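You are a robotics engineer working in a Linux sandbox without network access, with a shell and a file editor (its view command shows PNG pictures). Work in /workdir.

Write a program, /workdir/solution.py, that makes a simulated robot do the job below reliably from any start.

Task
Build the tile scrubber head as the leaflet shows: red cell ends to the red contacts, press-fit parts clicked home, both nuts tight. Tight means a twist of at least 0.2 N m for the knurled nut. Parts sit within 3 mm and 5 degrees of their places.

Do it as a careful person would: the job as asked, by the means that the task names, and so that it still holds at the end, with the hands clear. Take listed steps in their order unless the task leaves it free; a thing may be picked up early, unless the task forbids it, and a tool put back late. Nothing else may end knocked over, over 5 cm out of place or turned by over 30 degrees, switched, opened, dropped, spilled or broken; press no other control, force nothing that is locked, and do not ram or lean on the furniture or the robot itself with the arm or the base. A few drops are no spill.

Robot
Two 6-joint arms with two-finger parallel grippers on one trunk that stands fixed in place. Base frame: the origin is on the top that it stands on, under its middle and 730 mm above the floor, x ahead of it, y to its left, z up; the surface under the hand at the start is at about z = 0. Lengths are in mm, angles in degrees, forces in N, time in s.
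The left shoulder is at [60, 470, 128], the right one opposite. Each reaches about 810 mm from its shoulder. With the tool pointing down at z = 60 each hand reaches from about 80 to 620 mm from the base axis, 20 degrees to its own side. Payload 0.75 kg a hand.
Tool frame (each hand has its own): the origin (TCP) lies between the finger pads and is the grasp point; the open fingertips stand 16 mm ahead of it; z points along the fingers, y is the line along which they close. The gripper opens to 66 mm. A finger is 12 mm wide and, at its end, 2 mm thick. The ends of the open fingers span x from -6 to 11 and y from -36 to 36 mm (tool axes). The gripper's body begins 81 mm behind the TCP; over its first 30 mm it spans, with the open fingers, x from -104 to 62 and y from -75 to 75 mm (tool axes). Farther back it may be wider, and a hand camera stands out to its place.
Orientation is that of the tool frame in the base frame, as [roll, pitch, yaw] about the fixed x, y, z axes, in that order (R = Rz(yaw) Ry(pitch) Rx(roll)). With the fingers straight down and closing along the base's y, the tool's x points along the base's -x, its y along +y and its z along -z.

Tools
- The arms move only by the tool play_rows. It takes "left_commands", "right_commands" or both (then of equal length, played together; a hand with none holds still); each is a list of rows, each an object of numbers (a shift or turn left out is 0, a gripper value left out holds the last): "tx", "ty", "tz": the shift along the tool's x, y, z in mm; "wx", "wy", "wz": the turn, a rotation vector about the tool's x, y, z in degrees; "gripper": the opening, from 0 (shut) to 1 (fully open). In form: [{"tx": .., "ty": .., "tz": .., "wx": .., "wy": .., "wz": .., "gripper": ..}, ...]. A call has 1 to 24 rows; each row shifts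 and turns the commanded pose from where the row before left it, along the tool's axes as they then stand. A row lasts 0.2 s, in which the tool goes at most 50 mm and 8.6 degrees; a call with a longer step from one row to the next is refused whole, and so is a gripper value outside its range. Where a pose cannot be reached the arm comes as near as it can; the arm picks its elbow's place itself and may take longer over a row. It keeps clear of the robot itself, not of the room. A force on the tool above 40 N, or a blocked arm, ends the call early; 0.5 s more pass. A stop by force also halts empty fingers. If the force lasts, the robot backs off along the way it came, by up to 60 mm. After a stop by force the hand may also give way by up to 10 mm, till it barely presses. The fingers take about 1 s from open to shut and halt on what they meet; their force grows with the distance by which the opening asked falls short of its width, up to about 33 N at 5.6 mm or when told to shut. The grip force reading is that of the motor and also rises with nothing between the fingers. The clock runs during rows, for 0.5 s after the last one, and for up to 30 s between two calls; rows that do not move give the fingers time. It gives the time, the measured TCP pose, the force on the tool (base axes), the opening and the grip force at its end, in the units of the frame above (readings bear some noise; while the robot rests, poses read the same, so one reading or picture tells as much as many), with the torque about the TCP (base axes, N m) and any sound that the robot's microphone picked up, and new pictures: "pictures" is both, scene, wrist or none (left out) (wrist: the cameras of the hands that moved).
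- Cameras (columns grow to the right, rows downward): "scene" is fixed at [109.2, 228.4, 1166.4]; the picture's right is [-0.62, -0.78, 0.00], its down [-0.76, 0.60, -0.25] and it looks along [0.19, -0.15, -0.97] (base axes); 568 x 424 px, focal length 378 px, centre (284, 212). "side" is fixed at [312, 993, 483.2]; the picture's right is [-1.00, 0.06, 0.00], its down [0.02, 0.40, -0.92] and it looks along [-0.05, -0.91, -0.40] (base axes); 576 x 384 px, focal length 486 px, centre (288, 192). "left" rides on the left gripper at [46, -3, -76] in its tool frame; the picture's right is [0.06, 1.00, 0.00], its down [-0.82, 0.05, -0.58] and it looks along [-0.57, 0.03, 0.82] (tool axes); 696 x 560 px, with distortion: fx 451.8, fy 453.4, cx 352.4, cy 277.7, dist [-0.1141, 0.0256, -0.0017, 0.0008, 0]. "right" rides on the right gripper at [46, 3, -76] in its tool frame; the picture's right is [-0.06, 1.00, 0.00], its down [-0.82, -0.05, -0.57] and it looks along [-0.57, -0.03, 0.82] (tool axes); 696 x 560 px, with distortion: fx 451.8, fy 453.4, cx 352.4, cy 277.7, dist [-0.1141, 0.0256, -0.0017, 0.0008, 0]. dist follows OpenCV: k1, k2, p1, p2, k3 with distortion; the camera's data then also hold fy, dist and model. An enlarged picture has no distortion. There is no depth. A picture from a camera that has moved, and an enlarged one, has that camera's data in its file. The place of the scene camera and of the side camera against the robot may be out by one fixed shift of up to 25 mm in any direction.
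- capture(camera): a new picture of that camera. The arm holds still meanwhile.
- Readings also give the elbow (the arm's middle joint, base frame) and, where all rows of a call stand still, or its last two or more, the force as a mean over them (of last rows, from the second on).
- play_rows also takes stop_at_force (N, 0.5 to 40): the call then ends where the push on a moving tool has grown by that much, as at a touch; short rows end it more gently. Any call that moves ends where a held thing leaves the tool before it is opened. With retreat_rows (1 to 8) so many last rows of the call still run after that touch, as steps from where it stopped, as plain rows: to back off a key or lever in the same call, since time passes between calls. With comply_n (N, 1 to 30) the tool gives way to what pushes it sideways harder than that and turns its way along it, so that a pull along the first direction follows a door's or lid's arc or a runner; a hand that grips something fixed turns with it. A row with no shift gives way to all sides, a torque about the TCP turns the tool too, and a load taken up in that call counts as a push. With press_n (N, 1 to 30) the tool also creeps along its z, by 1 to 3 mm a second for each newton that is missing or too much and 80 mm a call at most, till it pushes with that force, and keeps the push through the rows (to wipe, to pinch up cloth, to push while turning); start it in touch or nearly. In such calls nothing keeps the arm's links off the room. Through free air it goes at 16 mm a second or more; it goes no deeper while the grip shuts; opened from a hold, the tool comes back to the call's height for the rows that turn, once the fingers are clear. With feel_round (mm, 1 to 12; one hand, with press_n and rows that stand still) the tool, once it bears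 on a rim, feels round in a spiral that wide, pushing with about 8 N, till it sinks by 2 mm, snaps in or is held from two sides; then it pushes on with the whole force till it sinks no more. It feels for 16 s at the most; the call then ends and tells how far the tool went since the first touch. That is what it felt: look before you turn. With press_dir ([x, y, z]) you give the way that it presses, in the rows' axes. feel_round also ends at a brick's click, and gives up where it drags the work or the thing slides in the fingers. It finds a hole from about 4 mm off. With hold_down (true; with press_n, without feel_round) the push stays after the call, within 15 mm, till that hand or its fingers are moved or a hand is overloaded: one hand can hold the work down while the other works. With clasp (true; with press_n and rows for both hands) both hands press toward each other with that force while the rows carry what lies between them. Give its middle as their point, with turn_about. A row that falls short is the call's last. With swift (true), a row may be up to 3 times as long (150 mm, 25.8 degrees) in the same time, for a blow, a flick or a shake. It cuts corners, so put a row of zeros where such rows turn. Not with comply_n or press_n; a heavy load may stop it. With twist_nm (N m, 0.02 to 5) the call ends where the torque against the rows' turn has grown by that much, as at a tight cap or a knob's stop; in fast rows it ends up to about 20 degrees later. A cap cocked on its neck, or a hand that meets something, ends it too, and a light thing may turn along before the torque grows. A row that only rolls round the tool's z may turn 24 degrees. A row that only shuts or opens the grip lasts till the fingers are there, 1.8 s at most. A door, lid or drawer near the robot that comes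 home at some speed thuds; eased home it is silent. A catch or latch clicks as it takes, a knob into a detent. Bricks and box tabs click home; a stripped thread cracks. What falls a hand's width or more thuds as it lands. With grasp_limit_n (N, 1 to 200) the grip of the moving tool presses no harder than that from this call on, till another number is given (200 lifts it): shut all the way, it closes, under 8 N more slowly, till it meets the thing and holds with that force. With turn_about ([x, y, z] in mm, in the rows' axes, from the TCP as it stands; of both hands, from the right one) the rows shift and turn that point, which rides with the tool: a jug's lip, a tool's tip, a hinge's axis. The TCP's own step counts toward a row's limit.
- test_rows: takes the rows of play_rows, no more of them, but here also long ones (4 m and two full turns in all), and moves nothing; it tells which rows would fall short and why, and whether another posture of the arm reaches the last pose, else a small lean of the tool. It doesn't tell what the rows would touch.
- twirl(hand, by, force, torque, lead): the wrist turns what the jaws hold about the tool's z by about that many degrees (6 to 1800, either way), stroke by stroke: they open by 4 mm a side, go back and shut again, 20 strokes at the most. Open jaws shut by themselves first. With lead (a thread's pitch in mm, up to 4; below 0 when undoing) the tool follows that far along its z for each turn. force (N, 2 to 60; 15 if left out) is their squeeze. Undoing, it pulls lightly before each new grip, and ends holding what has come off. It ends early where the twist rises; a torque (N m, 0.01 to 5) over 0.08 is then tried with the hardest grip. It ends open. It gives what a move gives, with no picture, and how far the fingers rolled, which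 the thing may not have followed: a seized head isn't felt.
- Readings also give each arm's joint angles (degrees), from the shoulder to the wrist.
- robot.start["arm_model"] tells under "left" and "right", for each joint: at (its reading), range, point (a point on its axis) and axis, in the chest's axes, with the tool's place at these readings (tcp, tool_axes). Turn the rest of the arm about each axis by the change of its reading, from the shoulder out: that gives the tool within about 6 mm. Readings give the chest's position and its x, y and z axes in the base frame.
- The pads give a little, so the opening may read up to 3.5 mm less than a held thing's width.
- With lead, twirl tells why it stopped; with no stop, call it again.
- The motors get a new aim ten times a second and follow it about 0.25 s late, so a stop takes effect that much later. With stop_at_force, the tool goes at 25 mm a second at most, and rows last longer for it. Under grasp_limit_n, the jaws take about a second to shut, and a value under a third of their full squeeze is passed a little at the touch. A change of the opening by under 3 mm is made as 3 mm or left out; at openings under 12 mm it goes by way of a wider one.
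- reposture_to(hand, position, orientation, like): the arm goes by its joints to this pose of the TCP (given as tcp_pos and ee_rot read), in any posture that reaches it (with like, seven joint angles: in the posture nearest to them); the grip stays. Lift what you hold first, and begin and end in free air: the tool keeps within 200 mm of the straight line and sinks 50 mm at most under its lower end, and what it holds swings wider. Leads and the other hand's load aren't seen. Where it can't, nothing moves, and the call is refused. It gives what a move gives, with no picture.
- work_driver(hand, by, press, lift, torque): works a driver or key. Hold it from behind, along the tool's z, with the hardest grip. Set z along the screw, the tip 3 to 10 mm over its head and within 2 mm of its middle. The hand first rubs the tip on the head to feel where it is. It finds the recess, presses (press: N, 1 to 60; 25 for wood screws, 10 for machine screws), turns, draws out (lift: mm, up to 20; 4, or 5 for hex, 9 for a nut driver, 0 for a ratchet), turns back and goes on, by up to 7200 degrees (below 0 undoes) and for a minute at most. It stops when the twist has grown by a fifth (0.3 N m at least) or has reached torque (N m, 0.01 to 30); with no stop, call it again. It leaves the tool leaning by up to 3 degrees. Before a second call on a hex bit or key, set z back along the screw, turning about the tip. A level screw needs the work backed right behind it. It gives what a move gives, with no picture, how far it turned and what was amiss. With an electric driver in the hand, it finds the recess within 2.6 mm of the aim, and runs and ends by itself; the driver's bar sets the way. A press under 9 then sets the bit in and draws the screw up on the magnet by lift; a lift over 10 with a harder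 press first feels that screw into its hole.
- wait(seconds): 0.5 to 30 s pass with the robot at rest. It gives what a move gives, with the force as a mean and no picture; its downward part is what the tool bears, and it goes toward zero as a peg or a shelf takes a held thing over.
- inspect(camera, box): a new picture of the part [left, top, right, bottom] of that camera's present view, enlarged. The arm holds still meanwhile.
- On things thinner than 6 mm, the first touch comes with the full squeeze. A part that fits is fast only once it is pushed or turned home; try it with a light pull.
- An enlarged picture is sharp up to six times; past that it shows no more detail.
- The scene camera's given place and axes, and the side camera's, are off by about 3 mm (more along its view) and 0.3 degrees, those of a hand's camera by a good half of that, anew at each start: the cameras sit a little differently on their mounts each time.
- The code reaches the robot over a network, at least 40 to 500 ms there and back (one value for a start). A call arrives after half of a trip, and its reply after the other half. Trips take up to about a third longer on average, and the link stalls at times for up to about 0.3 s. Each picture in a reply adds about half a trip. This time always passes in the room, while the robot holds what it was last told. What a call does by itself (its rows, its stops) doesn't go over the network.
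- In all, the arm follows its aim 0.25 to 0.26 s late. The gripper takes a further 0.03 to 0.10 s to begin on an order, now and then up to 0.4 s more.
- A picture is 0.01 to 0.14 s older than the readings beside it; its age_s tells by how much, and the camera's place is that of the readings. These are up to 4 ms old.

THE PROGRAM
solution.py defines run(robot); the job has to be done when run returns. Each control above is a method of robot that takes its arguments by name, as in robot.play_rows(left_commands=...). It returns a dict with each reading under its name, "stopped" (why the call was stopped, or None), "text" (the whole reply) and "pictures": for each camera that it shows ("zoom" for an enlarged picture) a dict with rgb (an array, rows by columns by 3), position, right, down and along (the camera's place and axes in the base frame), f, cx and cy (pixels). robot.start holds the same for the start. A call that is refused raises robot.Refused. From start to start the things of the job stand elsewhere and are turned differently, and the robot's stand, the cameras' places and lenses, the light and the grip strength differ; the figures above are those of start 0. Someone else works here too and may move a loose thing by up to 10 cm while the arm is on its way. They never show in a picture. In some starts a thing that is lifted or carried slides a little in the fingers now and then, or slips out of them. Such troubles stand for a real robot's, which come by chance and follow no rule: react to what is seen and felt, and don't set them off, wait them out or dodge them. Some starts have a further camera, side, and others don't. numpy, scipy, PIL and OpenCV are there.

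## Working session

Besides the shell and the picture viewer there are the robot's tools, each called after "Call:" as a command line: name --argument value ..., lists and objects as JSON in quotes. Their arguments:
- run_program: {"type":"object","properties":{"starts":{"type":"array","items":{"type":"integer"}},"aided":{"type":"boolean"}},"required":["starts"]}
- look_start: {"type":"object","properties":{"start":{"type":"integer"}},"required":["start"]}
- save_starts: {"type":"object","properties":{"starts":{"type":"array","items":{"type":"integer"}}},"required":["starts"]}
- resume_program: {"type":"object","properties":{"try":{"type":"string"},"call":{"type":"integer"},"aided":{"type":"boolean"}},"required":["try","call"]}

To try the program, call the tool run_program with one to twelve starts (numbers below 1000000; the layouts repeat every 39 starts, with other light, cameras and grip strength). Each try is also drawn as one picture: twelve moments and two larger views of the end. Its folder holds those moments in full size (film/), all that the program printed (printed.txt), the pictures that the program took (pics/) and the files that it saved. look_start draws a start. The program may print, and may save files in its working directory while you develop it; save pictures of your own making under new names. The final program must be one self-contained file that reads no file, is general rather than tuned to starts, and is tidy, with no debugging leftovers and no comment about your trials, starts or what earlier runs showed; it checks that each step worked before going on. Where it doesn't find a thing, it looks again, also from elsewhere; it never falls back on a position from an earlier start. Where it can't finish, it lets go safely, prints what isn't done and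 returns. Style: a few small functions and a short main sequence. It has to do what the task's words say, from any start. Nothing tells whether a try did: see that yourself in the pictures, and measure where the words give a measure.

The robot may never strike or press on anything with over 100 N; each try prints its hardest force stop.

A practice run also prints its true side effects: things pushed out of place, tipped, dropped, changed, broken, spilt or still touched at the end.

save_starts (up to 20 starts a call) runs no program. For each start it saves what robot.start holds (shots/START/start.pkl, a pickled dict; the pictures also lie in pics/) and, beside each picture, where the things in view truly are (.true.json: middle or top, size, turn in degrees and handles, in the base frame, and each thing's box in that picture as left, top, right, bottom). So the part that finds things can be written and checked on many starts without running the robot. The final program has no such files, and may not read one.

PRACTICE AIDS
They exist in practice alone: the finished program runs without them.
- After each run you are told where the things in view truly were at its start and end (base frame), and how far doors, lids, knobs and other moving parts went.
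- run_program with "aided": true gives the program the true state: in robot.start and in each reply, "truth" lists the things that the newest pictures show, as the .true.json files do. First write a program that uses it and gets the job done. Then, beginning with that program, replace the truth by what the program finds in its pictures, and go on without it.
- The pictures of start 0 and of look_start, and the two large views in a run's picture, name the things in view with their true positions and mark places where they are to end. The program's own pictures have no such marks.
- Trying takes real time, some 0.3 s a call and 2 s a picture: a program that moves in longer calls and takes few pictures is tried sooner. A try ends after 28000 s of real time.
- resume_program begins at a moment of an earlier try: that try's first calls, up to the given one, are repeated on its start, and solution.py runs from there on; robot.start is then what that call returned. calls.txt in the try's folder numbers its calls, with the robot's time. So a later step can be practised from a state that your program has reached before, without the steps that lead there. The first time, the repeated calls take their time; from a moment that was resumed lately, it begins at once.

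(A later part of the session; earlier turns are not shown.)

```bash
cd /workdir && cat src/g_plan.py src/h_bench.py | head -c 29500
```

```text
# ---------------------------------------------------------------- choosing grips

Grips = collections.namedtuple("Grips", "poses widths costs")  # poses of the tool in the part's frame
REGRIP = 7.0
SLANTS = np.array([frame((PAD, 0, TIP - 5 - 0.1 * abs(roll)), rx(roll) @ rz(spin)) @ frame((-PAD, 0, 5 - TIP))
                   for roll in range(-20, 21, 10) for spin in range(-20, 21, 10)])


class Ground:
    """The terrain that a hand has to clear, with a tight and a roomy margin."""

    def __init__(self, terrain):
        self.tight, self.roomy = terrain.grown(2), terrain.grown(6)


@functools.cache
def grips_of(kind):
    """All ways to hold a part by its handles; the cost grows as the pads' hold gets shorter."""
    found = []
    for handle in kind.handles:
        anchors = np.linspace(handle.low + 3.5, handle.high - 3, 2 + (handle.high - handle.low > 12))
        fingers = FINGER_POINTS + np.outer(np.sign(FINGER_POINTS[:, 1]), (0, handle.width / 2 + 1.5, 0))
        for pitch, anchor, depth in itertools.product(np.arange(-180, 180, 7.5), anchors, (2.2, 6)):
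            tool = frame(anchor * UP, ry(180 + pitch)) @ frame((-PAD, 0, depth - TIP))
            x, _, z = apply(inv(tool), np.outer(np.arange(handle.low + 0.25, handle.high, 0.5), UP)).T
            hold = 0.5 * np.sum((z < TIP) & (z > -TIP) & (np.abs(x - PAD) < 5 + 0.18 * (TIP - z)))
            tool = handle.pose @ tool
            if hold > 3.5 and kind.rough.depth_of(apply(tool, fingers)).max() < -0.6:
                shallow = depth < 3 and abs(math.sin(math.radians(pitch))) > 0.3
                found.append((tool, handle.width, handle.cost + 5 * max(0, 1 - hold / 12) ** 2 + shallow))
    return Grips(*map(np.array, zip(*found)))


def slanted(grips):
    """Each grip with each of the slants, for a part that lies where no square grip reaches it."""
    poses = (grips.poses[:, None] @ SLANTS).reshape(-1, 4, 4)
    amiss = norm(norm(SLANTS[:, :3, :3] - np.eye(3)))
    return Grips(poses, np.repeat(grips.widths, len(SLANTS)), (grips.costs[:, None] + 12 * amiss).ravel())


def posture_costs(arm, tools):
    """How awkward each tool pose is for the arm; infinite outside its joints' ranges."""
    joints = arm.solve(tools)
    crowding = np.maximum(0, 1 - np.minimum(joints - LOWEST, HIGHEST - joints) / 15)
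    skyward = np.maximum(0, tools[..., 2, :3] @ arm.mount[:3, 2] + 0.6)
    costs = 2 * (crowding ** 2).sum(axis=-1) + (joints[..., 3] / 50) ** 2 + 3 * skyward + (tools[..., 2, 1] / 0.3) ** 2
    return np.where((crowding < 1).all(axis=-1), costs, np.inf)


def grip_costs(arm, kind, placings, grips, ground, seat=None, slack=0.0):
    """For each placing (they differ in yaw and place only) and each grip: the least cost, and the spin that has it."""
    local = kind.spins[:, None] @ grips.poses
    first, widths = placings[0] @ local, np.broadcast_to(grips.widths, local.shape[:2])
    usable = (first[..., 2, 2] < -0.46) & (np.abs(first[..., 2, 1]) < 0.36)
    own = Terrain([(kind.rough, placings[0])]).grown(2)
    usable[usable] = np.minimum(headroom(own, first[usable], FINGER_POINTS, widths[usable] + 12),
                                headroom(own, first[usable], BODY_POINTS)) > 0.7 - slack
    tools = placings[:, None] @ local[usable]
    tilts = np.degrees(np.arccos(np.minimum(-tools[..., 2, 2], 1)))
    costs = (posture_costs(arm, tools) + posture_costs(arm, frame(UP * (seat.depth + 22 - 5 * slack if seat else 30)) @ tools)) / 2 + (tilts / 30) ** 2
    if seat:
        costs += (tilts / 30) ** 2 + (np.maximum(0, tilts - (5 if kind is NUT else 25)) / 8) ** 2
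    reached = np.isfinite(costs)
    tools, openings = tools[reached], np.broadcast_to(widths[usable] + (5 if seat else 10), costs.shape)[reached]
    height = np.minimum(headroom(ground.tight, tools, FINGER_POINTS, openings), headroom(ground.roomy, tools, BODY_POINTS))
    cramped = headroom(ground.roomy, tools, FINGER_POINTS, openings) < np.minimum(height - 1, 2)
    costs[reached] += np.where(height > 0.7 - slack, 1.5 * cramped + 0.8 * np.maximum(0, 2.5 - height), np.inf)
    table = np.full((len(placings), *usable.shape), np.inf)
    table[:, usable] = costs
    return table.min(axis=1), table.argmin(axis=1)


class Route:
    """The cheapest way for a part to its seat: straight there, or by setting it down and taking it anew."""

    def __init__(self, seat, grounds, spot):
        self.seat, self.kind, self.grounds, self.spot = seat, seat.kind, grounds, spot
        self.grips = grips_of(self.kind)
        self.final = {arm: self.costs(arm, seat.pose[None], seat=seat)[0][0] for arm in grounds}

    def costs(self, arm, placings, grips=None, **options):
        return grip_costs(arm, self.kind, placings, grips or self.grips, self.grounds[arm], **options)

    def stages(self):
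        """For each of the part's rests, its placings at the free spot."""
        stages = [posed(self.kind, self.spot, self.kind.headings(rest, 30)) for rest in self.kind.rests]
        for placings in stages:
            placings[:, 2, 3] += self.spot[2] - apply(placings[0], self.kind.corners)[:, 2].min()
        return stages

    def onward(self):
        """The cost that remains with each grip of each arm, and from each placing at the free spot."""
        tables = {arm: np.vstack([self.costs(arm, placings)[0] for placings in self.stages]) for arm in self.grounds}
        held = self.final
        for _ in range(3):
            lying = REGRIP + np.min([tables[arm] + self.grips.costs + held[arm] for arm in tables], axis=(0, 2))
            held = {arm: np.minimum(self.final[arm], (tables[arm] + lying[:, None]).min(axis=0)) for arm in tables}
        return held, lying

    def pick(self, pose, favourite=None, loyalty=3.0):
        """Cost, arm, tool pose and width of the best grip on a part at this pose; of a favourite (arm, tool pose), the arm counts so much."""
        def best(grips, remaining, slack=0.0):
            options = []
            for arm in self.grounds:
                (costs,), (spins,) = self.costs(arm, pose[None], grips, slack=slack)
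                tools = pose @ self.kind.spins[spins] @ grips.poses
                total = costs + grips.costs + np.repeat(remaining[arm], len(costs) // len(remaining[arm]))
                if favourite:
                    total += loyalty * (arm is not favourite[0]) + np.minimum(norm(norm(tools[:, :3, :3] - favourite[1][:3, :3])), 1)
                options.append((total.min(), arm, tools[total.argmin()], grips.widths[total.argmin()]))
            return min(options, key=lambda option: option[0])

        choice = best(self.grips, self.final)
        if choice[0] > REGRIP + 5:
            choice = best(self.grips, self.onward[0])
        return choice if np.isfinite(choice[0]) else best(slanted(self.grips), self.onward[0], 1.0)

    def place(self, arm):
        """Where the part in this hand goes next, and whether that is its seat."""
        grip = Grips(inv(arm.hold)[None], np.array([arm.width + 1]), None)
        (cost,), (spin,) = self.costs(arm, self.seat.pose[None], grip, seat=self.seat, slack=4.0)
        if cost[0] > REGRIP + 4:
            costs, spins = (np.concatenate(column)[:, 0] for column in zip(*(self.costs(arm, p, grip, slack=2.5) for p in self.stages)))
            costs = costs + self.onward[1]
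            if costs.min() < cost[0]:
                return np.vstack(self.stages)[costs.argmin()] @ self.kind.spins[spins[costs.argmin()]], False
        if not np.isfinite(cost[0]):
            raise Setback("there is no way to set the part down as it is held")
        return self.seat.pose @ self.kind.spins[spin[0]], True
# ---------------------------------------------------------------- the bench: what is where

def blocks(*boxes):
    shape = Shape()
    for corners in boxes:
        shape.solid(corners)
    return shape


BOARD = blocks(box((-160, 168.5), (-449, 449), (TABLE, 0)), *(box((k * 74, k * 85), (-103, 103), (0, 10)) for k in (-1, 1)),
               *(box((-58, 58), (k * 121, k * 131), (0, 10)) for k in (-1, 1)),
               *(box((-134, -110), (k * 60 - 34, k * 60 + 34), (0, 4.1)) for k in (-1, 1)))
BOARD.line((-150, 449.5, 0), (160, 449.5, 0)).line((-150, -449.5, 0), (160, -449.5, 0))
LEAFLET = blocks(box((168, 360), (-222, 222), [TABLE]) + box((253, 360), (-222, 222), [133]) + box([360], (-222, 222), [320]))
CLOTH = box((185, 360), (335, 530), (TABLE, 8))
FENCES = blocks(CLOTH, box((285, 360), (-700, 700), (TABLE, 900)), box((-520, 360), (-700, -603), (TABLE, 900)))
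SURROUNDS = blocks(CLOTH, box((215, 330), (-700, 700), (TABLE, 0)), box((-400, 330), (-700, -598), (TABLE, 0)),
                   box((-400, 330), (602, 700), (TABLE - 1, TABLE)))
BOARD_POINTS = np.array(box(range(-150, 160, 20), range(-440, 450, 20), [0.0]))
BENCH_POINTS = np.array(box(range(-310, 211, 20), range(-600, 601, 20), [5.0]))
KIN = [[PLATE], [RING], [DISC], [LOCK], [DRIVE], [CELL], [IDLER], [MODULE], [MOTOR], [NUT, FUSE, PINION]]  # alike in colour
OUTLOOKS = np.array([(0, 0, 0), (-100, 520, 0), (80, 500, 0), (90, 260, 0), (-150, 260, 0), (-200, 0, 0), (120, -20, 0), (-150, -260, 0),
                     (90, -260, 0), (80, -480, 0), (-100, -500, 0)], float)
STILL = np.zeros((6, 6))
SEEN = 0.42  # the share of its edges from which on a part counts as seen


def variance(shift, angle):
    return np.linalg.inv(firmness(shift, angle))


class Part:
    def __init__(self, kind, pose):
        self.kind, self.pose = kind, pose

    @property
    def middle(self):
        return apply(self.pose, self.kind.middle)

    @property
    def in_housing(self):
        return (np.abs(self.middle[:2]) < (73, 120)).all()


def pieces(parts):
    return [(part.kind.rough, part.pose) for part in parts]


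def realigned(view, pose, shift):
    """The pose, swung about the camera till it has moved by that many pixels."""
    eye, swing = view.pose[:3, 3], turn(np.degrees(view.pose[:3, :3] @ [-shift[1], shift[0], 0] / view.focal[0]))
    return frame(eye + swing @ (pose[:3, 3] - eye), swing @ pose[:3, :3])


def enlarged(robot, scene, points, fineness=1.4):
    """One picture of the part of the scene around these points, pieced together from enlargements."""
    zoom = min(6.0, fineness / scene.scale_at(points.mean(axis=0)))
    pixels = np.clip(scene.pixels(points), 0, scene.size - 1)
    low, high, tile = np.floor(pixels.min(axis=0)), pixels.max(axis=0) + 1, np.floor(scene.size / zoom)
    canvas = np.zeros((*np.ceil((high - low) * zoom).astype(int)[::-1], 3), np.uint8)
    centre = (scene.centre + 0.5 - low) * zoom
    for cell in np.unique((pixels - low) // (tile - 2), axis=0):
        corner = np.minimum(low + cell * (tile - 2), scene.size - tile)
        piece = robot.inspect(camera="scene", box=[*map(int, corner), *map(int, corner + tile)])["pictures"]["zoom"]
        k = zoom * scene.focal[0] / piece["f"]
        shift = centre - k * np.array([piece["cx"], piece["cy"]]) + 0.5 * (k - 1)
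        cv2.warpAffine(piece["rgb"], np.c_[k * np.eye(2), shift], canvas.shape[1::-1], canvas, borderMode=cv2.BORDER_TRANSPARENT)
    return dict(rgb=canvas, f=zoom * scene.focal[0], cx=centre[0], cy=centre[1])


def rough_housing(scene):
    """The housing's place in the base frame: where its teal rim covers the least red."""
    places = np.array(box(range(220, 580, 5), range(-300, 300, 5), [-TABLE]))
    rim = np.array(box((-71, 71), range(-110, 111, 20), [RIM]) + box(range(-60, 61, 20), (-118, 118), [RIM]))
    return frame(places[sum(scene.tones_at(places + point)[:, 1] for point in rim).argmin()])


def leaflet_place(view):
    """Where the leaflet stands behind the board: the lightest stretch of its width."""
    places = np.arange(-450, 451, 5)
    lightness = view.tones_at(np.array([[(x, y, 0) for x in range(174, 200)] for y in places]))[..., 0].max(axis=1)
    return frame((0, places[42 + np.convolve(lightness, np.ones(85), "valid").argmax()], 0))


def red_ends(view):
    """For each cell holder, the side (along y) of its red contact."""
    contacts = np.array([[[(x + dx, y + end * 35.2, DECK + 16.6) for dx in range(-5, 6)] for end in (-1, 1)] for x, y in CRADLES])
    return 2 * view.tones_at(contacts)[..., 1].mean(axis=2).argmax(axis=1) - 1


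def identify(view, kinds, wanted, floor, around, ignored, phantoms):
    """Those of the wanted parts (kinds alike in colour) that a view shows; a look that proved false before counts for less."""
    spots, on_table = [], lambda point: -310 < point[0] < 210 and abs(point[1]) < 600
    for kind in filter(wanted.count, kinds):
        for fit in locate(view, kind, floor, on_table, around, ignored, len(wanted) + 3):
            middle = apply(fit.pose, kind.middle)
            fit.merit -= 0.3 * (fit.score < SEEN) + 0.4 * sum(part.kind is kind and norm(part.middle - middle) < 25 for part in phantoms)
            spot = next((spot for place, spot in spots if norm(place[:2] - middle[:2]) < 1.2 * min(kind.radius, 45)), None)
            if spot is None:
                spots.append((middle, {kind: fit}))
            else:
                spot.setdefault(kind, fit)
    merits = np.array([[spot[kind].merit if kind in spot else 0 for _, spot in spots] for kind in wanted])
    pairs = zip(*linear_sum_assignment(np.maximum(merits, 0.7), maximize=True))
    return [Part(wanted[row], spots[column][1][wanted[row]].pose) for row, column in pairs if merits[row, column] > 0.7]


def heading_to(arm, point):
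    """The turn about the vertical that points from the arm's shoulder to a point."""
    return rz(math.degrees(math.atan2(*(point + arm.origin - shoulder(arm.hand))[1::-1])))


class Bench:
    """The arms, the housing with what is fitted to it, and the loose parts."""

    def __init__(self, robot):
        self.seats, self.loose, self.phantoms, self.sounds, self.tones = [], [], [], [], {}
        self.robot, self.arms = robot, [Arm(robot, hand, self.sounds) for hand in SIDE]
        self.busy = self.origin = self.leaflet = self.scene = self.scene_pose = self.first_tones = None
        self.last_setback = np.zeros(3)

    @property
    def fitted(self):
        return [seat.part for seat in self.seats if seat.part]

    def assembly(self, without=None):
        return Group([(HOUSING, np.eye(4)), *((part.kind.core, part.pose) for part in self.fitted if part is not without)])

    def floor(self, parts=None):
        """What a loose part can lie on, or all that is fixed together with these parts."""
        parts = [part for part in self.loose if part.kind is PLATE] if parts is None else parts
        return Terrain([(BOARD, np.eye(4)), *self.assembly().pieces, *pieces(parts)])

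    def grounds(self, without=None):
        """For each arm, all that it has to clear."""
        common = Terrain([(FENCES, np.eye(4)), self.leaflet], self.floor([part for part in self.loose if part is not without]))
        grounds = {}
        for arm in self.arms:
            at = shoulder(arm.hand)[:2]
            robot = Shape().turned([(42, 0, 0), (42, 900, 0)]).turned([(100, 0, 0), (100, 22, 0), (70, 22, 0), (70, 175, 0)], at)
            robot.solid(box((-200, 100), (arm.side * 110, arm.side * 700), (0, 600)))
            grounds[arm] = Ground(Terrain([(robot, frame(-self.origin))], common))
        return grounds

    def use(self, arm):
        """Parks the other arm, or both. A stop upsets the aims of both arms, so after one both start afresh from there."""
        astray = any(each.astray for each in self.arms)
        if self.busy and (astray or self.busy is not arm):
            self.busy.travel(self.grounds()[self.busy].roomy, PARK, look=False)
        for each in self.arms * astray:
            each.reposture(PARK)
        self.busy = arm

    # -- the scene camera

    def scene_view(self, points):
        return View(enlarged(self.robot, self.scene, points), self.scene_pose, board=self.tones.get("scene"))

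    def find_housing(self):
        """Sets the world's origin at the housing and lists its seats; gives a view of the whole bench."""
        picture = self.robot.capture(camera="scene")["pictures"]["scene"]
        self.scene_pose = inv(rough_housing(View(picture))) @ camera_pose(picture)
        self.scene = View(picture, self.scene_pose)
        view = self.scene_view(BENCH_POINTS)
        starts = [frame(view.on_plane(view.pixels(np.zeros(3)) + shift, 0)[0]) for _, shift in best_shifts(view, HOUSING, np.eye(4), 60, 3, 3)]
        stiffness = firmness(25, (0.3, 0.3, 3))
        fit = max((refine(view, HOUSING, start, start, stiffness, (6, 4, 3, 2, 2, 2)) for start in starts), key=lambda fit: fit.score)
        if fit.score < 0.35:
            raise Setback("the housing is not to be seen")
        both = Group([(HOUSING, np.eye(4)), (BOARD, np.eye(4))])
        self.scene_pose = view.pose = inv(refine(view, both, fit.pose, fit.pose, stiffness, (12, 8, 6, 4, 3, 2, 2)).pose) @ view.pose
        self.origin = np.r_[(camera_pose(picture) @ inv(view.pose))[:2, 3], -TABLE]
        for arm in self.arms:
            arm.origin = self.origin
        self.first_tones, view.board = view.coarse(), self.tones.setdefault("scene", view.commonest_tone(BOARD_POINTS))
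        self.leaflet, self.seats = (LEAFLET, leaflet_place(view)), leaflet_steps(red_ends(view))
        return view

    def survey(self):
        """Parks the arms and finds anew all loose parts, but for those known to lie in the housing."""
        self.use(None)
        view, place = self.scene_view(BENCH_POINTS) if self.seats else self.find_housing(), np.eye(4)
        fit = refine(view, self.assembly(), place, place, firmness((2.5, 2.5, 0.1), (0.02, 0.02, 0.5)), (8, 6, 4, 3, 2, 2))
        if fit.score > 0.35:
            self.scene_pose = view.pose = inv(fit.pose) @ view.pose
        stand = Shape().turned([(125, 0, 0), (125, 70, 0)])
        stands = [(stand, frame(shoulder(hand) * (1, 1, 0) - self.origin)) for hand in SIDE]
        changed = cv2.resize(cv2.dilate(np.uint8(norm(view.coarse() - self.first_tones) > 0.25), np.ones((3, 3))), view.size) > 0
        self.loose = [part for part in self.loose if part.in_housing]
        self.spot_parts(view, KIN, 10 * UP, view.covered([*stands, (SURROUNDS, place), self.leaflet]) | view.covered([(HOUSING, place)]) & ~changed)

    def watch(self, arm):
        """Learns where the arm truly is from its load in the scene camera's picture, which tells little of heights."""
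        kind, pose = arm.load.kind, arm.tool() @ arm.hold
        view = self.scene_view(apply(pose, 1.15 * kind.corners))
        view.screens = [(Shape().turned([(50, -400, 0), (50, 0, 0)]), arm.tool(), 0)]
        stiffness = np.linalg.inv(arm.doubt(pose) + variance(0.3, 0.2)) + firmness((99, 99, 0.05), (0.05, 0.05, 99))
        starts = [pose, *(realigned(view, pose, shift) for _, shift in best_shifts(view, kind.shape, pose, 12, 2, 2))]
        fit = max((refine(view, kind.shape, start, pose, stiffness, (5, 3, 2, 2)) for start in starts), key=lambda fit: fit.evidence)
        if fit.score < 0.25:
            raise Setback("the scene camera does not show the part in the hand")
        arm.learn(Fit(pose, information=fit.information), fit.pose, STILL)

    def missing(self, kinds):
        have = collections.Counter(part.kind for part in self.loose + self.fitted)
        return list((collections.Counter(seat.kind for seat in self.seats if seat.kind in kinds) - have).elements())

    def spot_parts(self, view, groups, around, ignored):
        """Adds those missing parts of these groups that the view shows outside the ignored pixels."""
        for kinds in filter(self.missing, groups):
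            floor, tray = self.floor(), PLATE.rough if "grey" in kinds[0].colours else BUSHES
            taken = view.covered((tray if part.kind is PLATE else part.kind.rough, part.pose) for part in self.loose + self.fitted)
            for part in identify(view, kinds, self.missing(kinds), floor, around, ignored | taken, self.phantoms):
                flat = resting(part.kind, part.pose, floor)
                if flat is None:
                    part.pose = grounded(view, part.kind, part.pose[None], floor)[0]
                else:
                    flat, level = posed(part.kind, part.middle, flat[None, :3, :3]), apply(flat, part.kind.corners)[:, 2].min()
                    part.pose = grounded(view, part.kind, flat, level=level)[0]
                self.loose.append(part)

    # -- the hands' cameras

    def hand_view(self, arm):
        view = View(arm.picture(), arm.tool() @ arm.mount, arm.fingers(), self.tones.get(arm.hand))
        if arm.load:
            view.screens.append((arm.load.kind.rough, arm.tool() @ arm.hold, 2.5))
        return view

    def register(self, arm, view, without=None):
        """Learns where the arm truly is from the assembly in its picture; False if that is not to be seen."""
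        assembly, place = self.assembly(without), np.eye(4)
        stiffness, unsure = np.linalg.inv(arm.doubt(place)), np.trace(arm.doubt(place)[:2, :2]) > 16
        fit = refine(view, assembly, place, place, stiffness, (10, 6, 4, 3, 2))
        for reach, yaws in [(24, [0]), (72, [0])] + [(140, range(-12, 13, 3))] * (arm.hand not in self.tones):
            if fit.score < 0.55 or unsure and reach == 24:
                places = [(score, realigned(view, turned, shift)) for turned in (frame(rotation=rz(yaw)) for yaw in yaws)
                          for score, shift in best_shifts(view, assembly, turned, reach, 4, 3)]
                starts = [pose for _, pose in sorted(places, key=lambda place: -place[0])[:2 + len(yaws)]]
                fits = [refine(view, assembly, start, place, stiffness, (16, 12, 8, 8, 5, 3, 2)) for start in starts]
                fit = max([fit, *fits], key=lambda fit: fit.evidence - 3 * gap(place, fit.pose) @ stiffness @ gap(place, fit.pose))
        if fit.score < 0.4 or fit.evidence < 15:
            return False
        before = arm.tool()
        arm.learn(fit, place, STILL)
        view.move(arm.tool() @ inv(before))
        return True

    def calibrate(self, arm):
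        """Shows the housing to a hand's camera from several sides."""
        self.use(arm)
        ground, seen = self.grounds()[arm], 0
        for x, y, tilt, lean, spin in ((-50, 70, 15, 0, 0), (-10, 60, 15, 20, 70), (-50, 40, 15, -20, -70), (-70, 90, 10, 0, 20)):
            point = np.array([x, -arm.side * y, 170])
            arm.travel(ground.roomy, arm.solve(frame(point, heading_to(arm, point) @ rx(lean) @ ry(180 - tilt) @ rz(spin))), OPEN)
            view = self.hand_view(arm)
            if self.register(arm, view):
                self.tones.setdefault(arm.hand, view.commonest_tone(BOARD_POINTS))
                seen += 1
            if seen == 3:
                return
        if not seen:
            raise Setback(f"the {arm.hand} hand does not see the housing")

    def overlook(self, point, distance):
        """Points a hand's camera at a place from that far above, or as near to it as a hand can get; gives the arm."""
        options = []
        for (arm, ground), share in itertools.product(self.grounds().items(), (1, 0.8, 0.5)):
            cameras = [frame(share * point, heading_to(arm, share * point) @ ry(180 - tilt) @ rz(90)) for tilt in range(-10, 50, 5)]
            tools = np.array(cameras) @ frame(-distance * UP) @ inv(arm.mount)
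            costs = posture_costs(arm, tools) + 5 * tools[:, 2, :3] @ arm.mount[:3, 2] + 99 * (arm.margin(ground.roomy, tools, OPEN) < 20)
            options.append((costs.min() + (arm is not self.busy) + 60 * (1 - share), arm, ground, tools[costs.argmin()]))
        cost, arm, ground, tool = min(options, key=lambda option: option[0])
        if cost > 70:
            raise Setback("no hand can look at the place")
        self.use(arm)
        arm.travel(ground.roomy, arm.solve(tool), OPEN)
        return arm

    def find(self, kind):
        """Sees to it that the loose parts of this kind are known, if need be by looking all over the bench."""
        kinds = next(kinds for kinds in KIN if kind in kinds)
        if self.busy and (kind is PLATE or self.missing([kind])):
            self.survey()
        for point in [self.last_setback, *OUTLOOKS]:
            if self.missing([kind]):
                view = self.hand_view(self.overlook(point, 280))
                self.loose = [part for part in self.loose if not (part.kind in kinds and view.shows(part.middle[None], 110)[0])]
                self.spot_parts(view, [kinds], apply(view.pose, 280 * UP), False)
        if not any(part.kind is kind for part in self.loose):
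            raise Setback("the part is nowhere to be seen")

    def sight(self, arm, part, thorough):
        """Measures a loose part anew with a hand's camera; False if it is not there."""
        kind, view = part.kind, self.hand_view(arm)
        others = [other for other in self.loose if other is not part]
        floor, like = self.floor([other for other in others if other.kind is PLATE]), view.likeness(kind.colours)
        if part.in_housing:
            self.register(arm, view)
            view.screens.append((self.assembly(), np.eye(4), -0.3))
        fits = [track(view, kind, like, part.pose[None], 12 if thorough else 6, firmness(3, 3))]
        seen = lambda fit: fit.score > SEEN - 0.09 * (fit.merit > 1.05) and fit.merit > 0.75 * thorough
        best = lambda: max(fits, key=lambda fit: fit.merit + seen(fit))
        if thorough:
            fits.append(recognise(view, kind, like, part.middle, floor))
        if thorough and best().score < 0.55:
            fits.append(recognise(view, kind, like, part.middle, floor, track))
        if thorough and (best().merit < 1 or not seen(best())):
            kindred = [other for other in others + self.fitted if any(kind in kinds and other.kind in kinds for kinds in KIN)]
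            fits += locate(view, kind, floor, lambda point: norm(point - part.middle) < 130, part.middle, view.covered(pieces(kindred)))
        if not seen(best()):
            return False
        part.pose = best().pose
        flat = None if part.in_housing else resting(kind, part.pose, floor)
        if flat is not None:
            spread = variance((10, 10, 0.4), (0.3, 0.3, 10))
            part.pose = arm.learn(refine(view, kind.shape, part.pose, flat, np.linalg.inv(arm.doubt(flat) + spread), (3, 2)), flat, spread)
        return True
```

```bash
cd /workdir && cat dev/hooks.py | head -c 9000; echo ------; cat dev/build.py; echo ------; cat dev/x_press.py 2>/dev/null | head -c 4000; ls dev tmp | head -120 | tr '\n' ' '
```

```text
# ======== development hooks
import pickle,time,traceback
np.set_printoptions(precision=1,suppress=True,linewidth=200)
WALL=[];CALLS=[];EVENTS=[];LINES=[];NOW=[0.0];BENCH=[None];SCENES=[]
def say(*a): LINES.append('%4d %6.1f '%(len(CALLS),NOW[0])+' '.join(str(x) for x in a))
class Rec:
    def __init__(s,r): s.r=r;s.start=r.start;s.Refused=r.Refused
    def __getattr__(s,name):
        def call(**k):
            try: r=getattr(s.r,name)(**k)
            except s.Refused as e: say('REFUSED',name,str(e)[:300]);raise
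            NOW[0]=r.get('time',NOW[0]);WALL.append(time.time())
            rec={a:b for a,b in r.items() if a!='pictures'};rec['pictures']={c:{a:b for a,b in p.items() if a!='rgb'} for c,p in (r.get('pictures') or {}).items()}
            CALLS.append((name,k,rec))
            if r.get('stopped'): say('STOPPED',r['stopped'][:90])
            if 'out of reach' in r['text']: say('REACH')
            if r.get('heard'): say('HEARD',r['heard'])
            return r
        return call
def wrap(owner,name,after=None,before=None):
    f=owner[name] if isinstance(owner,dict) else getattr(owner,name)
    def g(*a,**k):
        c=before(*a,**k) if before else None
        try: r=f(*a,**k)
        except Exception as e:
            if not getattr(e,'said',0):
                say('SETBACK in',name,str(e)[:90]);e.said=1
                if not isinstance(e,Setback): say('ERROR',traceback.format_exc()[-900:])
            raise
        if after: after(r,c,*a,**k)
        return r
    if isinstance(owner,dict): owner[name]=g
    else: setattr(owner,name,g)
G=globals();LASTFIT=[None];LASTVIEW=[None]
def ev(tag,arm,view,items,**k):
    EVENTS.append(dict(tag=tag,call=view.call,hand=arm.hand,pose=view.pose.copy(),tool=arm.tool(),width=arm.width,board=view.board,items=[(n,p.copy()) for n,p in items],
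      fitted=[(p.kind.name,p.pose.copy()) for p in BENCH[0].fitted],errors=arm.errors.copy(),spread=arm.spread.copy(),joints=arm.joints,origin=arm.origin,**k))
def _hv(v,c,b,a): v.call=len(CALLS);LASTVIEW[0]=v
wrap(Bench,'hand_view',_hv)
def _sv(v,c,b,points):
    cv2.imwrite('scene_%d.png'%len(CALLS),v.rgb[:,:,::-1]);SCENES.append(dict(call=len(CALLS),f=v.focal[0],cx=v.centre[0]+.5,cy=v.centre[1]+.5,pose=v.pose.copy(),board=v.board))
wrap(Bench,'scene_view',_sv)
wrap(Arm,'learn',lambda r,c,a,fit,*x:LASTFIT.__setitem__(0,fit))
def _reg(r,c,b,a,v,w=None): say('  register',r,'s%.2f e%.0f'%(LASTFIT[0].score,LASTFIT[0].evidence) if r else '',gap(c,a.tool()));ev('register',a,v,[],ok=r,prior=c,load=a.load and (a.load.kind.name,a.tool()@a.hold))
wrap(Bench,'register',_reg,lambda b,a,v,w=None:a.tool())
FITS=[];REFS=[]
for n in ('track','recognise'): wrap(G,n,lambda r,c,*a,**k:FITS.append(r))
wrap(G,'polish',lambda r,c,*a,**k:REFS.append(r))
REF=[];wrap(G,'refine',lambda r,c,*a,**k:(REF.append(r),REF.__delitem__(slice(0,-4))))
def _watch(r,c,b,a):
    f=max(REF[-3:],key=lambda f:f.evidence);say('  watch s%.2f e%.0f'%(f.score,f.evidence),gap(c,a.tool()@a.hold));SCENES[-1].update(prior=c,fit=f.pose,tool=a.tool())
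wrap(Bench,'watch',_watch,lambda b,a:a.tool()@a.hold)
def _sight(r,c,b,a,p,thorough):
    f=max(FITS,key=lambda f:f.merit+(f.score>SEEN));say('  sight',p.kind.name,r,'T' if thorough else '','m%.2f s%.2f'%(f.merit,f.score),'tilt %.0f'%tilt_of(p.pose),p.middle,'moved',p.middle-apply(c[0],p.kind.middle),'turned %.0f'%(tilt_of(p.pose)-tilt_of(c[0])),'arm',gap(c[1],a.tool()))
    ev('sight',a,LASTVIEW[0],[(p.kind.name,p.pose)],ok=r,prior=c[0],thorough=thorough,loose=[(q.kind.name,q.pose.copy()) for q in b.loose if q is not p])
wrap(Bench,'sight',_sight,lambda b,a,p,thorough:(p.pose.copy(),a.tool(),FITS.clear()))
def _hold(f,c,a,v,*x):
    P=a.tool()@a.hold;say('  hold s%.2f e%.0f'%(f.score,f.evidence),'slid',gap(c,a.hold),'at',P[:3,3],'ax',P[:2,2]*57.3,'F',np.array(a.reply.get(a.hand+'_contact_force')),'w%.1f'%a.width)
    ev('hold',a,v,[(a.load.kind.name,P)],prior=a.tool()@c,score=f.score)
wrap(G,'check_hold',_hold,lambda a,*x:a.hold.copy())
wrap(G,'check_way_round',lambda r,c,a,v:len(a.load.kind.rests)>1 and say('  flipped e%.0f'%REFS[-1].evidence,'FLIP' if c[:3,2]@a.hold[:3,2]<0 else ''),lambda a,v:a.hold.copy())
wrap(G,'approach',lambda r,c,b,p,route:say(' grip',r[0].hand,'w%.0f tooltilt %.0f'%(r[2],180-tilt_of(r[1])),'q',r[0].solve(r[1]).round()))
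wrap(Route,'place',lambda r,c,route,a:say(' place','SEAT' if r[1] else 'STAGE tilt %.0f'%tilt_of(r[0]),'tooltilt %.0f'%(180-tilt_of(r[0]@inv(a.hold))),'q',a.solve(r[0]@inv(a.hold)).round()))
wrap(Arm,'stroke',lambda r,c,a,goal,point=(0,0,TIP),*x,**k:say('  stroke from',c,'to',apply(a.tool()-goal,point),gap(goal,a.tool())[3:]),lambda a,goal,point=(0,0,TIP),*x,**k:apply(a.tool()-goal,point))
wrap(Arm,'dip',lambda r,c,a,depth,push,*x,**k:say('  dip %.1f push %d'%(depth,push),'went',a.tool()[:3,3]-c,'F',np.array(a.reply.get(a.hand+'_contact_force'))),lambda a,*x,**k:a.tool()[:3,3])
wrap(Arm,'let_go',lambda r,c,a,o,rise:say('  let go',o and round(o),'w%.1f'%a.width))
wrap(Arm,'roll',lambda r,c,a,angle,*x,**k:say('  roll %.0f'%angle,'J6 %.1f'%a.joints[5],'tip',apply(a.tool(),(0,0,TIP)),'w%.1f'%a.width,'M %.2f'%a.twist,'F',a.reply.get(a.hand+'_contact_force'),a.reply.get(a.hand+'_finger_force')))
wrap(G,'wiggle',lambda r,c,*x:say('  wiggle'))
wrap(G,'line_up',lambda r,c,*x:say(' lined up h %.1f'%r))
wrap(G,'measure',lambda r,c,*x:say('  off',r))
wrap(Arm,'set_fingers',lambda r,c,a,o:say('  fingers %.0f -> %.1f'%(o,a.width),'tip',apply(a.tool(),(PAD,0,TIP))))
def _seen(p,c,b,a,seat,*x):
    f=max(REFS,key=lambda f:f.evidence);say('  SEEN' if p else '  UNSEEN','s%.2f e%.0f'%(f.score,f.evidence),gap(seat.pose,matched(seat.kind,f.pose,seat.pose)));ev('seated',a,LASTVIEW[0],[(seat.kind.name,f.pose)],seat=seat.pose)
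wrap(G,'seen_at',_seen,lambda *a:REFS.clear())
wrap(G,'fit_part',None,lambda b,seat:say('PART',b.seats.index(seat),seat.kind.name,'cpu %.0f'%time.process_time()))
def _survey(r,c,b):
    say('survey origin',b.origin,'missing',[k.name for g in KIN for k in b.missing(g)],'inside',[p.kind.name for p in b.loose if p.in_housing],'scene moved',c is not None and gap(np.eye(4),c@inv(b.scene_pose)))
    SCENES[-1].update(pose=b.scene_pose,loose=[(p.kind.name,p.pose.copy()) for p in b.loose],fitted=[(p.kind.name,p.pose.copy()) for p in b.fitted])
wrap(Bench,'survey',_survey,lambda b:b.scene_pose)
wrap(Bench,'overlook',lambda r,c,b,p,d:say('overlook',p,d,r.hand))
for n in ('pick','set_down','put_back','recover','enter','slide_home','tamp','insert','bring','screw_down','tighten','sight_nut','lift','withdraw'): wrap(G,n)
wrap(G,'tamp',None,lambda b,s:say(' TAMP'));wrap(G,'housing_moved',lambda r,c,*a:say('  housing moved',r))
wrap(Bench,'calibrate');wrap(Bench,'find')
def _init(r,c,b,robot): BENCH[0]=b
wrap(Bench,'__init__',_init)
_persist=persist;START=[None]
def dump():
    open('trace.txt','w').write('\n'.join(LINES)+'\n')
def persist(bench,step,*d,**k):
    if step is fit_part and PLAN.get(START[0]) is not None and bench.seats.index(d[0]) not in PLAN[START[0]]: return True
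    ok=_persist(bench,step,*d,tries=TRIES);dump()
    if not ok: say('GAVE UP')
    if not ok and step is fit_part and KEEP_GOING and bench.seats.index(d[0]) not in (8,9,10):
        return _persist(bench,lambda b:recover(b,False),tries=2)
    return ok
_run=run
def run(robot):
    key=np.r_[robot.start['left_tcp_pos'],robot.start['right_tcp_pos'],robot.start['pictures']['scene']['position']]
    START[0]=next((s for s,k in KEYS.items() if norm(key-k)<.3),None)
    try: _run(Rec(robot))
    except Exception: say(traceback.format_exc());print(traceback.format_exc()[-600:])
    finally:
        say('END cpu %.0f wall %.0f'%(time.process_time(),WALL[-1]-WALL[0]),[a.lags.round(2).tolist() for a in BENCH[0].arms]);dump()
        pickle.dump(dict(wall=WALL,calls=CALLS,events=EVENTS,scenes=SCENES,truth=robot.start.get('truth'),mounts={a.hand:a.mount for a in BENCH[0].arms}),open('log.pkl','wb'))
------
"""build.py [final] | build.py "{start:[seat indices]}" [extra.py]"""
import glob,sys,pickle,numpy as np
parts=[open(f).read().strip('\n') for f in sorted(glob.glob('/workdir/src/[a-z]_*.py'))]
s='\n\n\n'.join(parts)+'\n'
if sys.argv[1]!='final':
    keys={}
    for f in glob.glob('/workdir/shots/*/start.pkl'):
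        r=pickle.load(open(f,'rb'));keys[int(f.split('/')[-2])]=[float(x) for x in np.r_[r['left_tcp_pos'],r['right_tcp_pos'],r['pictures']['scene']['position']]]
    plan=eval(sys.argv[1])
    s+='\nKEYS=%r\nPLAN=%r\nKEEP_GOING=%r;TRIES=%d\n'%({k:v for k,v in keys.items() if k in plan},plan,bool(plan),3 if plan else 6)+open('/workdir/dev/hooks.py').read()
    for f in sys.argv[2:]: s+='\n'+open(f).read()
compile(s,'solution.py','exec');open('/workdir/solution.py','w').write(s);print(len(s.splitlines()),'lines')
------
_press=Arm.press
def press(a):
    _press(a)
    for n in (30,30):
        if not a.clicked:
            try:
                a.dip(1,20,look=False);a.send([{"tz":0.0}]*15,False,press_n=n,press_dir=(a.tool()[:3,:3].T@-UP).tolist());a.aim,a.astray=a.joints,True
            except Setback as e: pass
            say('  TRIAL press_n',a.clicked,a.reply[a.hand+'_contact_force'],a.reply['text'][-200:].replace('\n',' '))
Arm.press=press
dev: base0.py base1.py build.py colours.py ed.py ev.py exp1.py exp2.py exp3.py exp4.py fake.py fitlib.py hooks.py housing.py lib.py parts.py replay.py tsight.py tsurvey.py x_press.py x_tamp.py  tmp: a.png a.py all.pkl b.png b2.py bias.py board.py bt.py c.png cal.py col.py colours.pkl crop.py d2.py dbg.py dbg2.py drift.py e1.py err.pkl f0.txt f1.txt f2.txt f3.txt fing.py fing2.py gfit.py h1.txt h2.txt holdtest.py hp.pkl hp2.pkl ht_013_13.pkl ht_013_9.pkl ikdata.pkl ikdata.py ikfit.py ikfit2.py ikpre.pkl ikres.py j.py j1.py j2.py j3.py jd.py k.py lags.npy layouts.pkl lr.py m0.png m9.png mem.py mont.py mot.py mtip.py mz.py o1.txt o2.txt plt.py pre.py refit.py refit2.py refit3.py refit4.py reg.py rep.py rh.py ring.py ringfit.py rows.pkl s0.png s2.png s4.png s7.png scale.py scale2.py seen.py seent.py seg.sh snaps.py src_011 src_012 src_013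 src_014b src_014c src_015 src_016 stiff.py stub.py survey0.pkl survey1.pkl survey2.pkl survey3.pkl survey4.pkl survey5.pkl survey6.pkl survey7.pkl 
```

```bash
cd /workdir && cat src/a_geom.py | sed -n 1,200p | grep -n -A32 "^def inverse" | head -60; cat dev/ed.py; grep -n "class Seat" -A40 src/d_parts.py | cut -c1-200 | head -60
```

```text
108:def inverse(hand, poses):
109-    """Joint angles for tool poses, with the elbow up and the wrist bent down; out of reach, the arm is nearly stretched."""
110-    side = SIDE[hand]
111-    x, y, z = np.moveaxis(poses[..., :3, 3] - WRIST_TO_TCP * poses[..., :3, 2] - shoulder(hand), -1, 0)
112-    upper, crank = math.hypot(UPPER_ARM, ELBOW_OFFSET), math.atan2(ELBOW_OFFSET, UPPER_ARM)
113-    cosine = (x * x + y * y + z * z - upper ** 2 - FOREARM ** 2) / (2 * upper * FOREARM)
114-    bend, heading = np.arccos(np.clip(cosine, -0.99, 0.99)), np.arctan2(y, x)
115-    lean = np.arctan2(np.hypot(x, y), z) - np.arctan2(FOREARM * np.sin(bend), upper + FOREARM * np.cos(bend)) - crank
116-    pitch = lean + bend + crank
117-    across = np.stack([-np.sin(heading), np.cos(heading), 0 * heading], -1)
118-    along = np.stack([np.cos(heading) * np.sin(pitch), np.sin(heading) * np.sin(pitch), np.cos(pitch)], -1)
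119-    wrist = np.stack([np.cross(across, along), across, along], -2) @ poses[..., :3, :3]
120-    return np.degrees(np.stack([
121-        side * heading, lean, bend + crank, side * np.arctan2(wrist[..., 1, 2], wrist[..., 0, 2]),
122-        np.arccos(np.clip(wrist[..., 2, 2], -1, 1)), side * np.arctan2(wrist[..., 2, 1], -wrist[..., 2, 0])], -1))
def edit(p,*pairs):
    p='/workdir/'+p;s=open(p).read()
    for a,b in pairs:
        assert s.count(a)==1,(a,s.count(a));s=s.replace(a,b)
    open(p,'w').write(s)
def swap(p,start,end,new):
    p='/workdir/'+p;s=open(p).read();i=s.index(start);j=s.index(end,i+1) if end else len(s)
    open(p,'w').write(s[:i]+new+s[j:])
141:class Seat:
142-    """A part's pose in the assembly, its way in from the mouth, the play there, how high it may seem after a light push, and if it clicks."""
143-
144-    def __init__(self, kind, pose, depth, play=1.2, slack=3, clicks=False):
145-        self.kind, self.pose, self.depth, self.play, self.slack, self.clicks = kind, pose, depth, play, slack, clicks
146-        self.part, self.tried, self.tamps = None, False, 0
147-
148-
149-def seats_of(kind, places, z, mouth, rotation=np.eye(3), **fit):
150-    return [Seat(kind, frame((*place, z), rotation), mouth - z, **fit) for place in places]
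151-
152-
153-def leaflet_steps(red_sides):
154-    """All seats in the leaflet's order; red_sides tells for each cell holder on which side (y) its red contact is."""
155-    cells = [Seat(CELL, frame((x, y - 32.7 * end, DECK + 11.6), rx(-90 * end)), 14.2, slack=8.5, clicks=True)
156-             for (x, y), end in zip(CRADLES, red_sides)]
157-    return [*seats_of(FUSE, [FUSE_SOCKET], DECK, DECK + 9.25, rz(90), slack=8.5, clicks=True),
158-            *seats_of(MODULE, [MODULE_SOCKET], DECK, DECK + 9.25, rz(90), slack=8.5, clicks=True),
159-            *seats_of(MOTOR, [WELL], DECK - 20, DECK, slack=3.5, clicks=True),
160-            *cells,
161-            *seats_of(IDLER, IDLER_PINS, BOSS, BOSS + 13),
162-            *seats_of(PINION, [WELL], DECK + 13.9, DECK + 25, play=0.8, slack=5, clicks=True),
163-            *seats_of(DRIVE, DRIVE_PINS, BOSS, BOSS + 13),
164-            *seats_of(PLATE, [(0, 0)], SOLE, SHAFT_TOP, play=1.8, slack=6),
165-            *seats_of(NUT, STUDS, SOLE + 4 + THREAD, RIM + 17.3),
166-            *seats_of(DISC, DRIVE_PINS, SOLE + 6.6, SHAFT_TOP),
167-            *seats_of(RING, DRIVE_PINS, SOLE + 11.6, SOLE + 22.6, play=0.9, slack=5.5),
168-            *seats_of(LOCK, DRIVE_PINS, SOLE + 22.6, SHAFT_TOP, slack=8, clicks=True)]
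```

```bash
cd /workdir && cat tmp/t7.py | head -40; cat dev/fake.py | head -70 | cut -c1-220; ls runs 2>/dev/null | tail -5; ls | head -30
```

```text
__name__='x'
exec(open('/workdir/dev/ev.py').read())
name,c0,c1=sys.argv[1],int(sys.argv[2]),int(sys.argv[3])
R=Run(name);e=[e for e in R.events if e['call']<c0 and e['tag']=='hold'][-1];h=e['hand'];kind=KINDS[e['items'][0][0]];hold=inv(e['tool'])@e['items'][0][1]
# commanded pose from the last reposture
i=max(i for i in range(c0) if R.calls[i][0]=='reposture_to' and R.calls[i][1]['hand']==h);k=R.calls[i][1]
T=frame(k['position'],Rotation.from_euler('xyz',k['orientation'],degrees=True).as_matrix())
ter=Terrain([(BOARD,np.eye(4)),(HOUSING,np.eye(4))]+[(KINDS[n].rough,p) for n,p in e['fitted']]).grown(6)
for j in range(i+1,c1):
    n,k,r=R.calls[j]
    for row in k.get(h+'_commands',[]):
        T=T@frame([row.get(a,0) for a in('tx','ty','tz')],turn(np.array([row.get(a,0) for a in('wx','wy','wz')])))
        if j+1>=c0:
            q=inverse(h,T);q=q-LAGS.mean(0)*burden(q);W=shifted(forward(h,q+e['errors'][:6])[0],e['errors'][6:9]-e['origin'])
            print(j+1,q.round(),W[:3,3].round(),'fing %.0f body %.0f load %.0f'%(headroom(ter,W,FINGER_POINTS,27),headroom(ter,W,BODY_POINTS),headroom(ter,W,apply(hold,kind.skin).astype(np.float32))))
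    if j+1>=c0: print('  reply',r['time'],r[h+'_joint angles'],[x for x in r['text'].split('\n') if 'row' in x or 'slow' in x or 'long' in x][:2])
exec(open('/workdir/dev/lib.py').read());exec(open('/workdir/src/z_main.py').read())
class Fake:
    def __init__(s,start):
        s.start=start;s.T={h:rpose(start,h) for h in SIDE};s.w={h:66. for h in SIDE};s.t=0;s.n=0;s.catch=10;s.snap=0;s.worst=99;s.turned=0
    def reply(s):
        r=dict(stopped=None,text='twist',heard='snap' if s.snap else None,pictures={h:None for h in SIDE},time=s.t);s.n+=1;s.t+=.8
        for h in SIDE:
            r[h+'_tcp_pos']=s.T[h][:3,3];r[h+'_ee_rot']=Rotation.from_matrix(s.T[h][:3,:3]).as_euler('xyz',degrees=True);r[h+'_gripper_width']=s.w[h]
            r[h+'_contact_force']=r[h+'_mean force']=[0,0,0];r[h+'_moment']=[0,0,.45*(s.turned>2160)]
        return r
    def play_rows(s,**k):
        for h in SIDE:
            assert len(k.get(h+'_commands',[]))<=24
            for r in k.get(h+'_commands',[]):
                t=np.array([r.get(a,0) for a in ('tx','ty','tz')]);w=np.array([r.get(a,0) for a in ('wx','wy','wz')])
                assert norm(t)<=50 and norm(w)<=(8.6 if norm(t) or norm(w[:2]) else 24)
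                s.T[h]=s.T[h]@frame(t,turn(w));s.t+=.2
                if s.w[h]<30 and not norm(t): s.turned+=w[2]
                if 'gripper' in r: s.w[h]=66*r['gripper'] or s.catch
                q=inverse(h,s.T[h]);e=forward(h,q)
                if norm(gap(e[0],s.T[h]))>.01 or (q<LOWEST-8).any() or (q>HIGHEST+6).any(): print('   RANGE',h,q)
                if e[1][2][1]-B.origin[1]<-560 if B.origin is not None else 0: print('   ELBOW',e[1][2])
        return s.reply()
    def reposture_to(s,hand,position,orientation,like): s.T[hand]=frame(position,Rotation.from_euler('xyz',orientation,degrees=True).as_matrix());return s.reply()
    def twirl(s,**k): return s.reply()
LAGS=LAGS*0;SPRING=SPRING*1e3
KINDS={k.name:k for g in KIN for k in g}
def survey(b):
    b.use(None)
    d=pickle.load(open(f'/workdir/tmp/survey{S}.pkl','rb'));b.origin=d[-1];b.leaflet=LEAFLET,d.pop(0)
    for a in b.arms: a.origin=b.origin
    if not b.seats: b.loose=[Part(KINDS[n],p) for n,p in d[:-1]];b.seats=leaflet_steps([-1,-1])
class V:
    screens=[]
    def commonest_tone(s,p): return 0
Bench.survey=survey;Bench.hand_view=lambda b,a:(a.picture(),V())[1];Bench.register=lambda b,a,v,w=None:True
Bench.sight=lambda b,a,p,thorough:(a.picture(),True)[1];Bench.spot_parts=lambda *a:None;Bench.find=lambda *a:None;Bench.watch=lambda *a:None
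def check_hold(arm,view,doubt,screens=()): return Fit(arm.tool()@arm.hold,1)
def check_way_round(arm,view): pass
def seen_at(b,a,seat,heights):
    a.picture();return Part(seat.kind,shifted(seat.pose,-min(THREAD,b.robot.turned/360)*UP*(seat.kind is NUT)))
_ins=insert
def insert(b,*a): b.robot.turned=0;return _ins(b,*a)
_ph=Arm.press
def press(a):
    a.dip(1,9,look=False);a.sounds.append('snap')
    if not a.load: print('   tamp',a.hand,'tilt %.0f'%(180-tilt_of(a.tool())),a.joints.round(),apply(a.tool(),(8.5,0,TIP)))
Arm.press=press
_ap=approach
def approach(b,p,r):
    a,t,w=_ap(b,p,r);b.robot.catch=w-1
    h=inv(p.pose)@t
    print('  pick %s tilt %.0f at %s: %s w%.0f tooltilt %.0f inhand %.0f q'%(p.kind.name,tilt_of(p.pose),p.middle.round(),a.hand,w,180-tilt_of(t),180-tilt_of(h)),a.solve(t).round(),'cost %.1f'%r.pick(p.pose)[0]);return a
_pl=Route.place
def place(r,a):
    p,f=_pl(r,a);t=p@inv(a.hold);print('     ->','seat' if f else 'stage tilt %.0f'%tilt_of(p),'tooltilt %.0f'%(180-tilt_of(t)),a.solve(t).round(),'t=%.0f cpu %.0f'%(a.robot.t,time.process_time()-T0));return p,f
Route.place=place
_min=min;import inspect
src=inspect.cleandoc('\n'+open('/workdir/src/f_arm.py').read().split('    def travel(')[1].split('    def paced')[0].join(['    def travel(',''])).replace("    if shortfall > 20:","    if shortfall > 1.5 or len(options)>
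exec(src);Arm.travel=travel
for S in map(int,sys.argv[1:]):
    print('START',S);T0=time.process_time()
    L=pickle.load(open(f'/workdir/runs/010_start{S}/log.pkl','rb'));R=Fake(L['start']);B=Bench(R)
    B.survey()
    for a in B.arms: B.calibrate(a)
    for seat in B.seats:
        try:
            fit_part(B,seat)
            if S in (0,1):
                p=seat.pose[:3,3]+seat.depth*UP;a=B.overlook(p,190);print('   outlook %s %.0f tilt %.0f'%(seat.kind.name,norm(apply(a.tool()@a.mount,190*UP)-p),180-tilt_of(a.tool()@a.mount)))
016_start18
016_start3
016_start5
016_start7
016_start8
dev
pics
runs
shots
solution.py
src
start0
tmp
```

```bash
cd /workdir && awk '$1>=58 && $1<=100' 016_start8/trace.txt 2>/dev/null | cut -c1-210 | head -60 || true; ls 016_start8 | head; ls runs | tail -14
```

```text
015_start7
015_start8
016_start1
016_start10
016_start13
016_start14
016_start15
016_start16
016_start17
016_start18
016_start3
016_start5
016_start7
016_start8ls: cannot access '016_start8': No such file or directory
```

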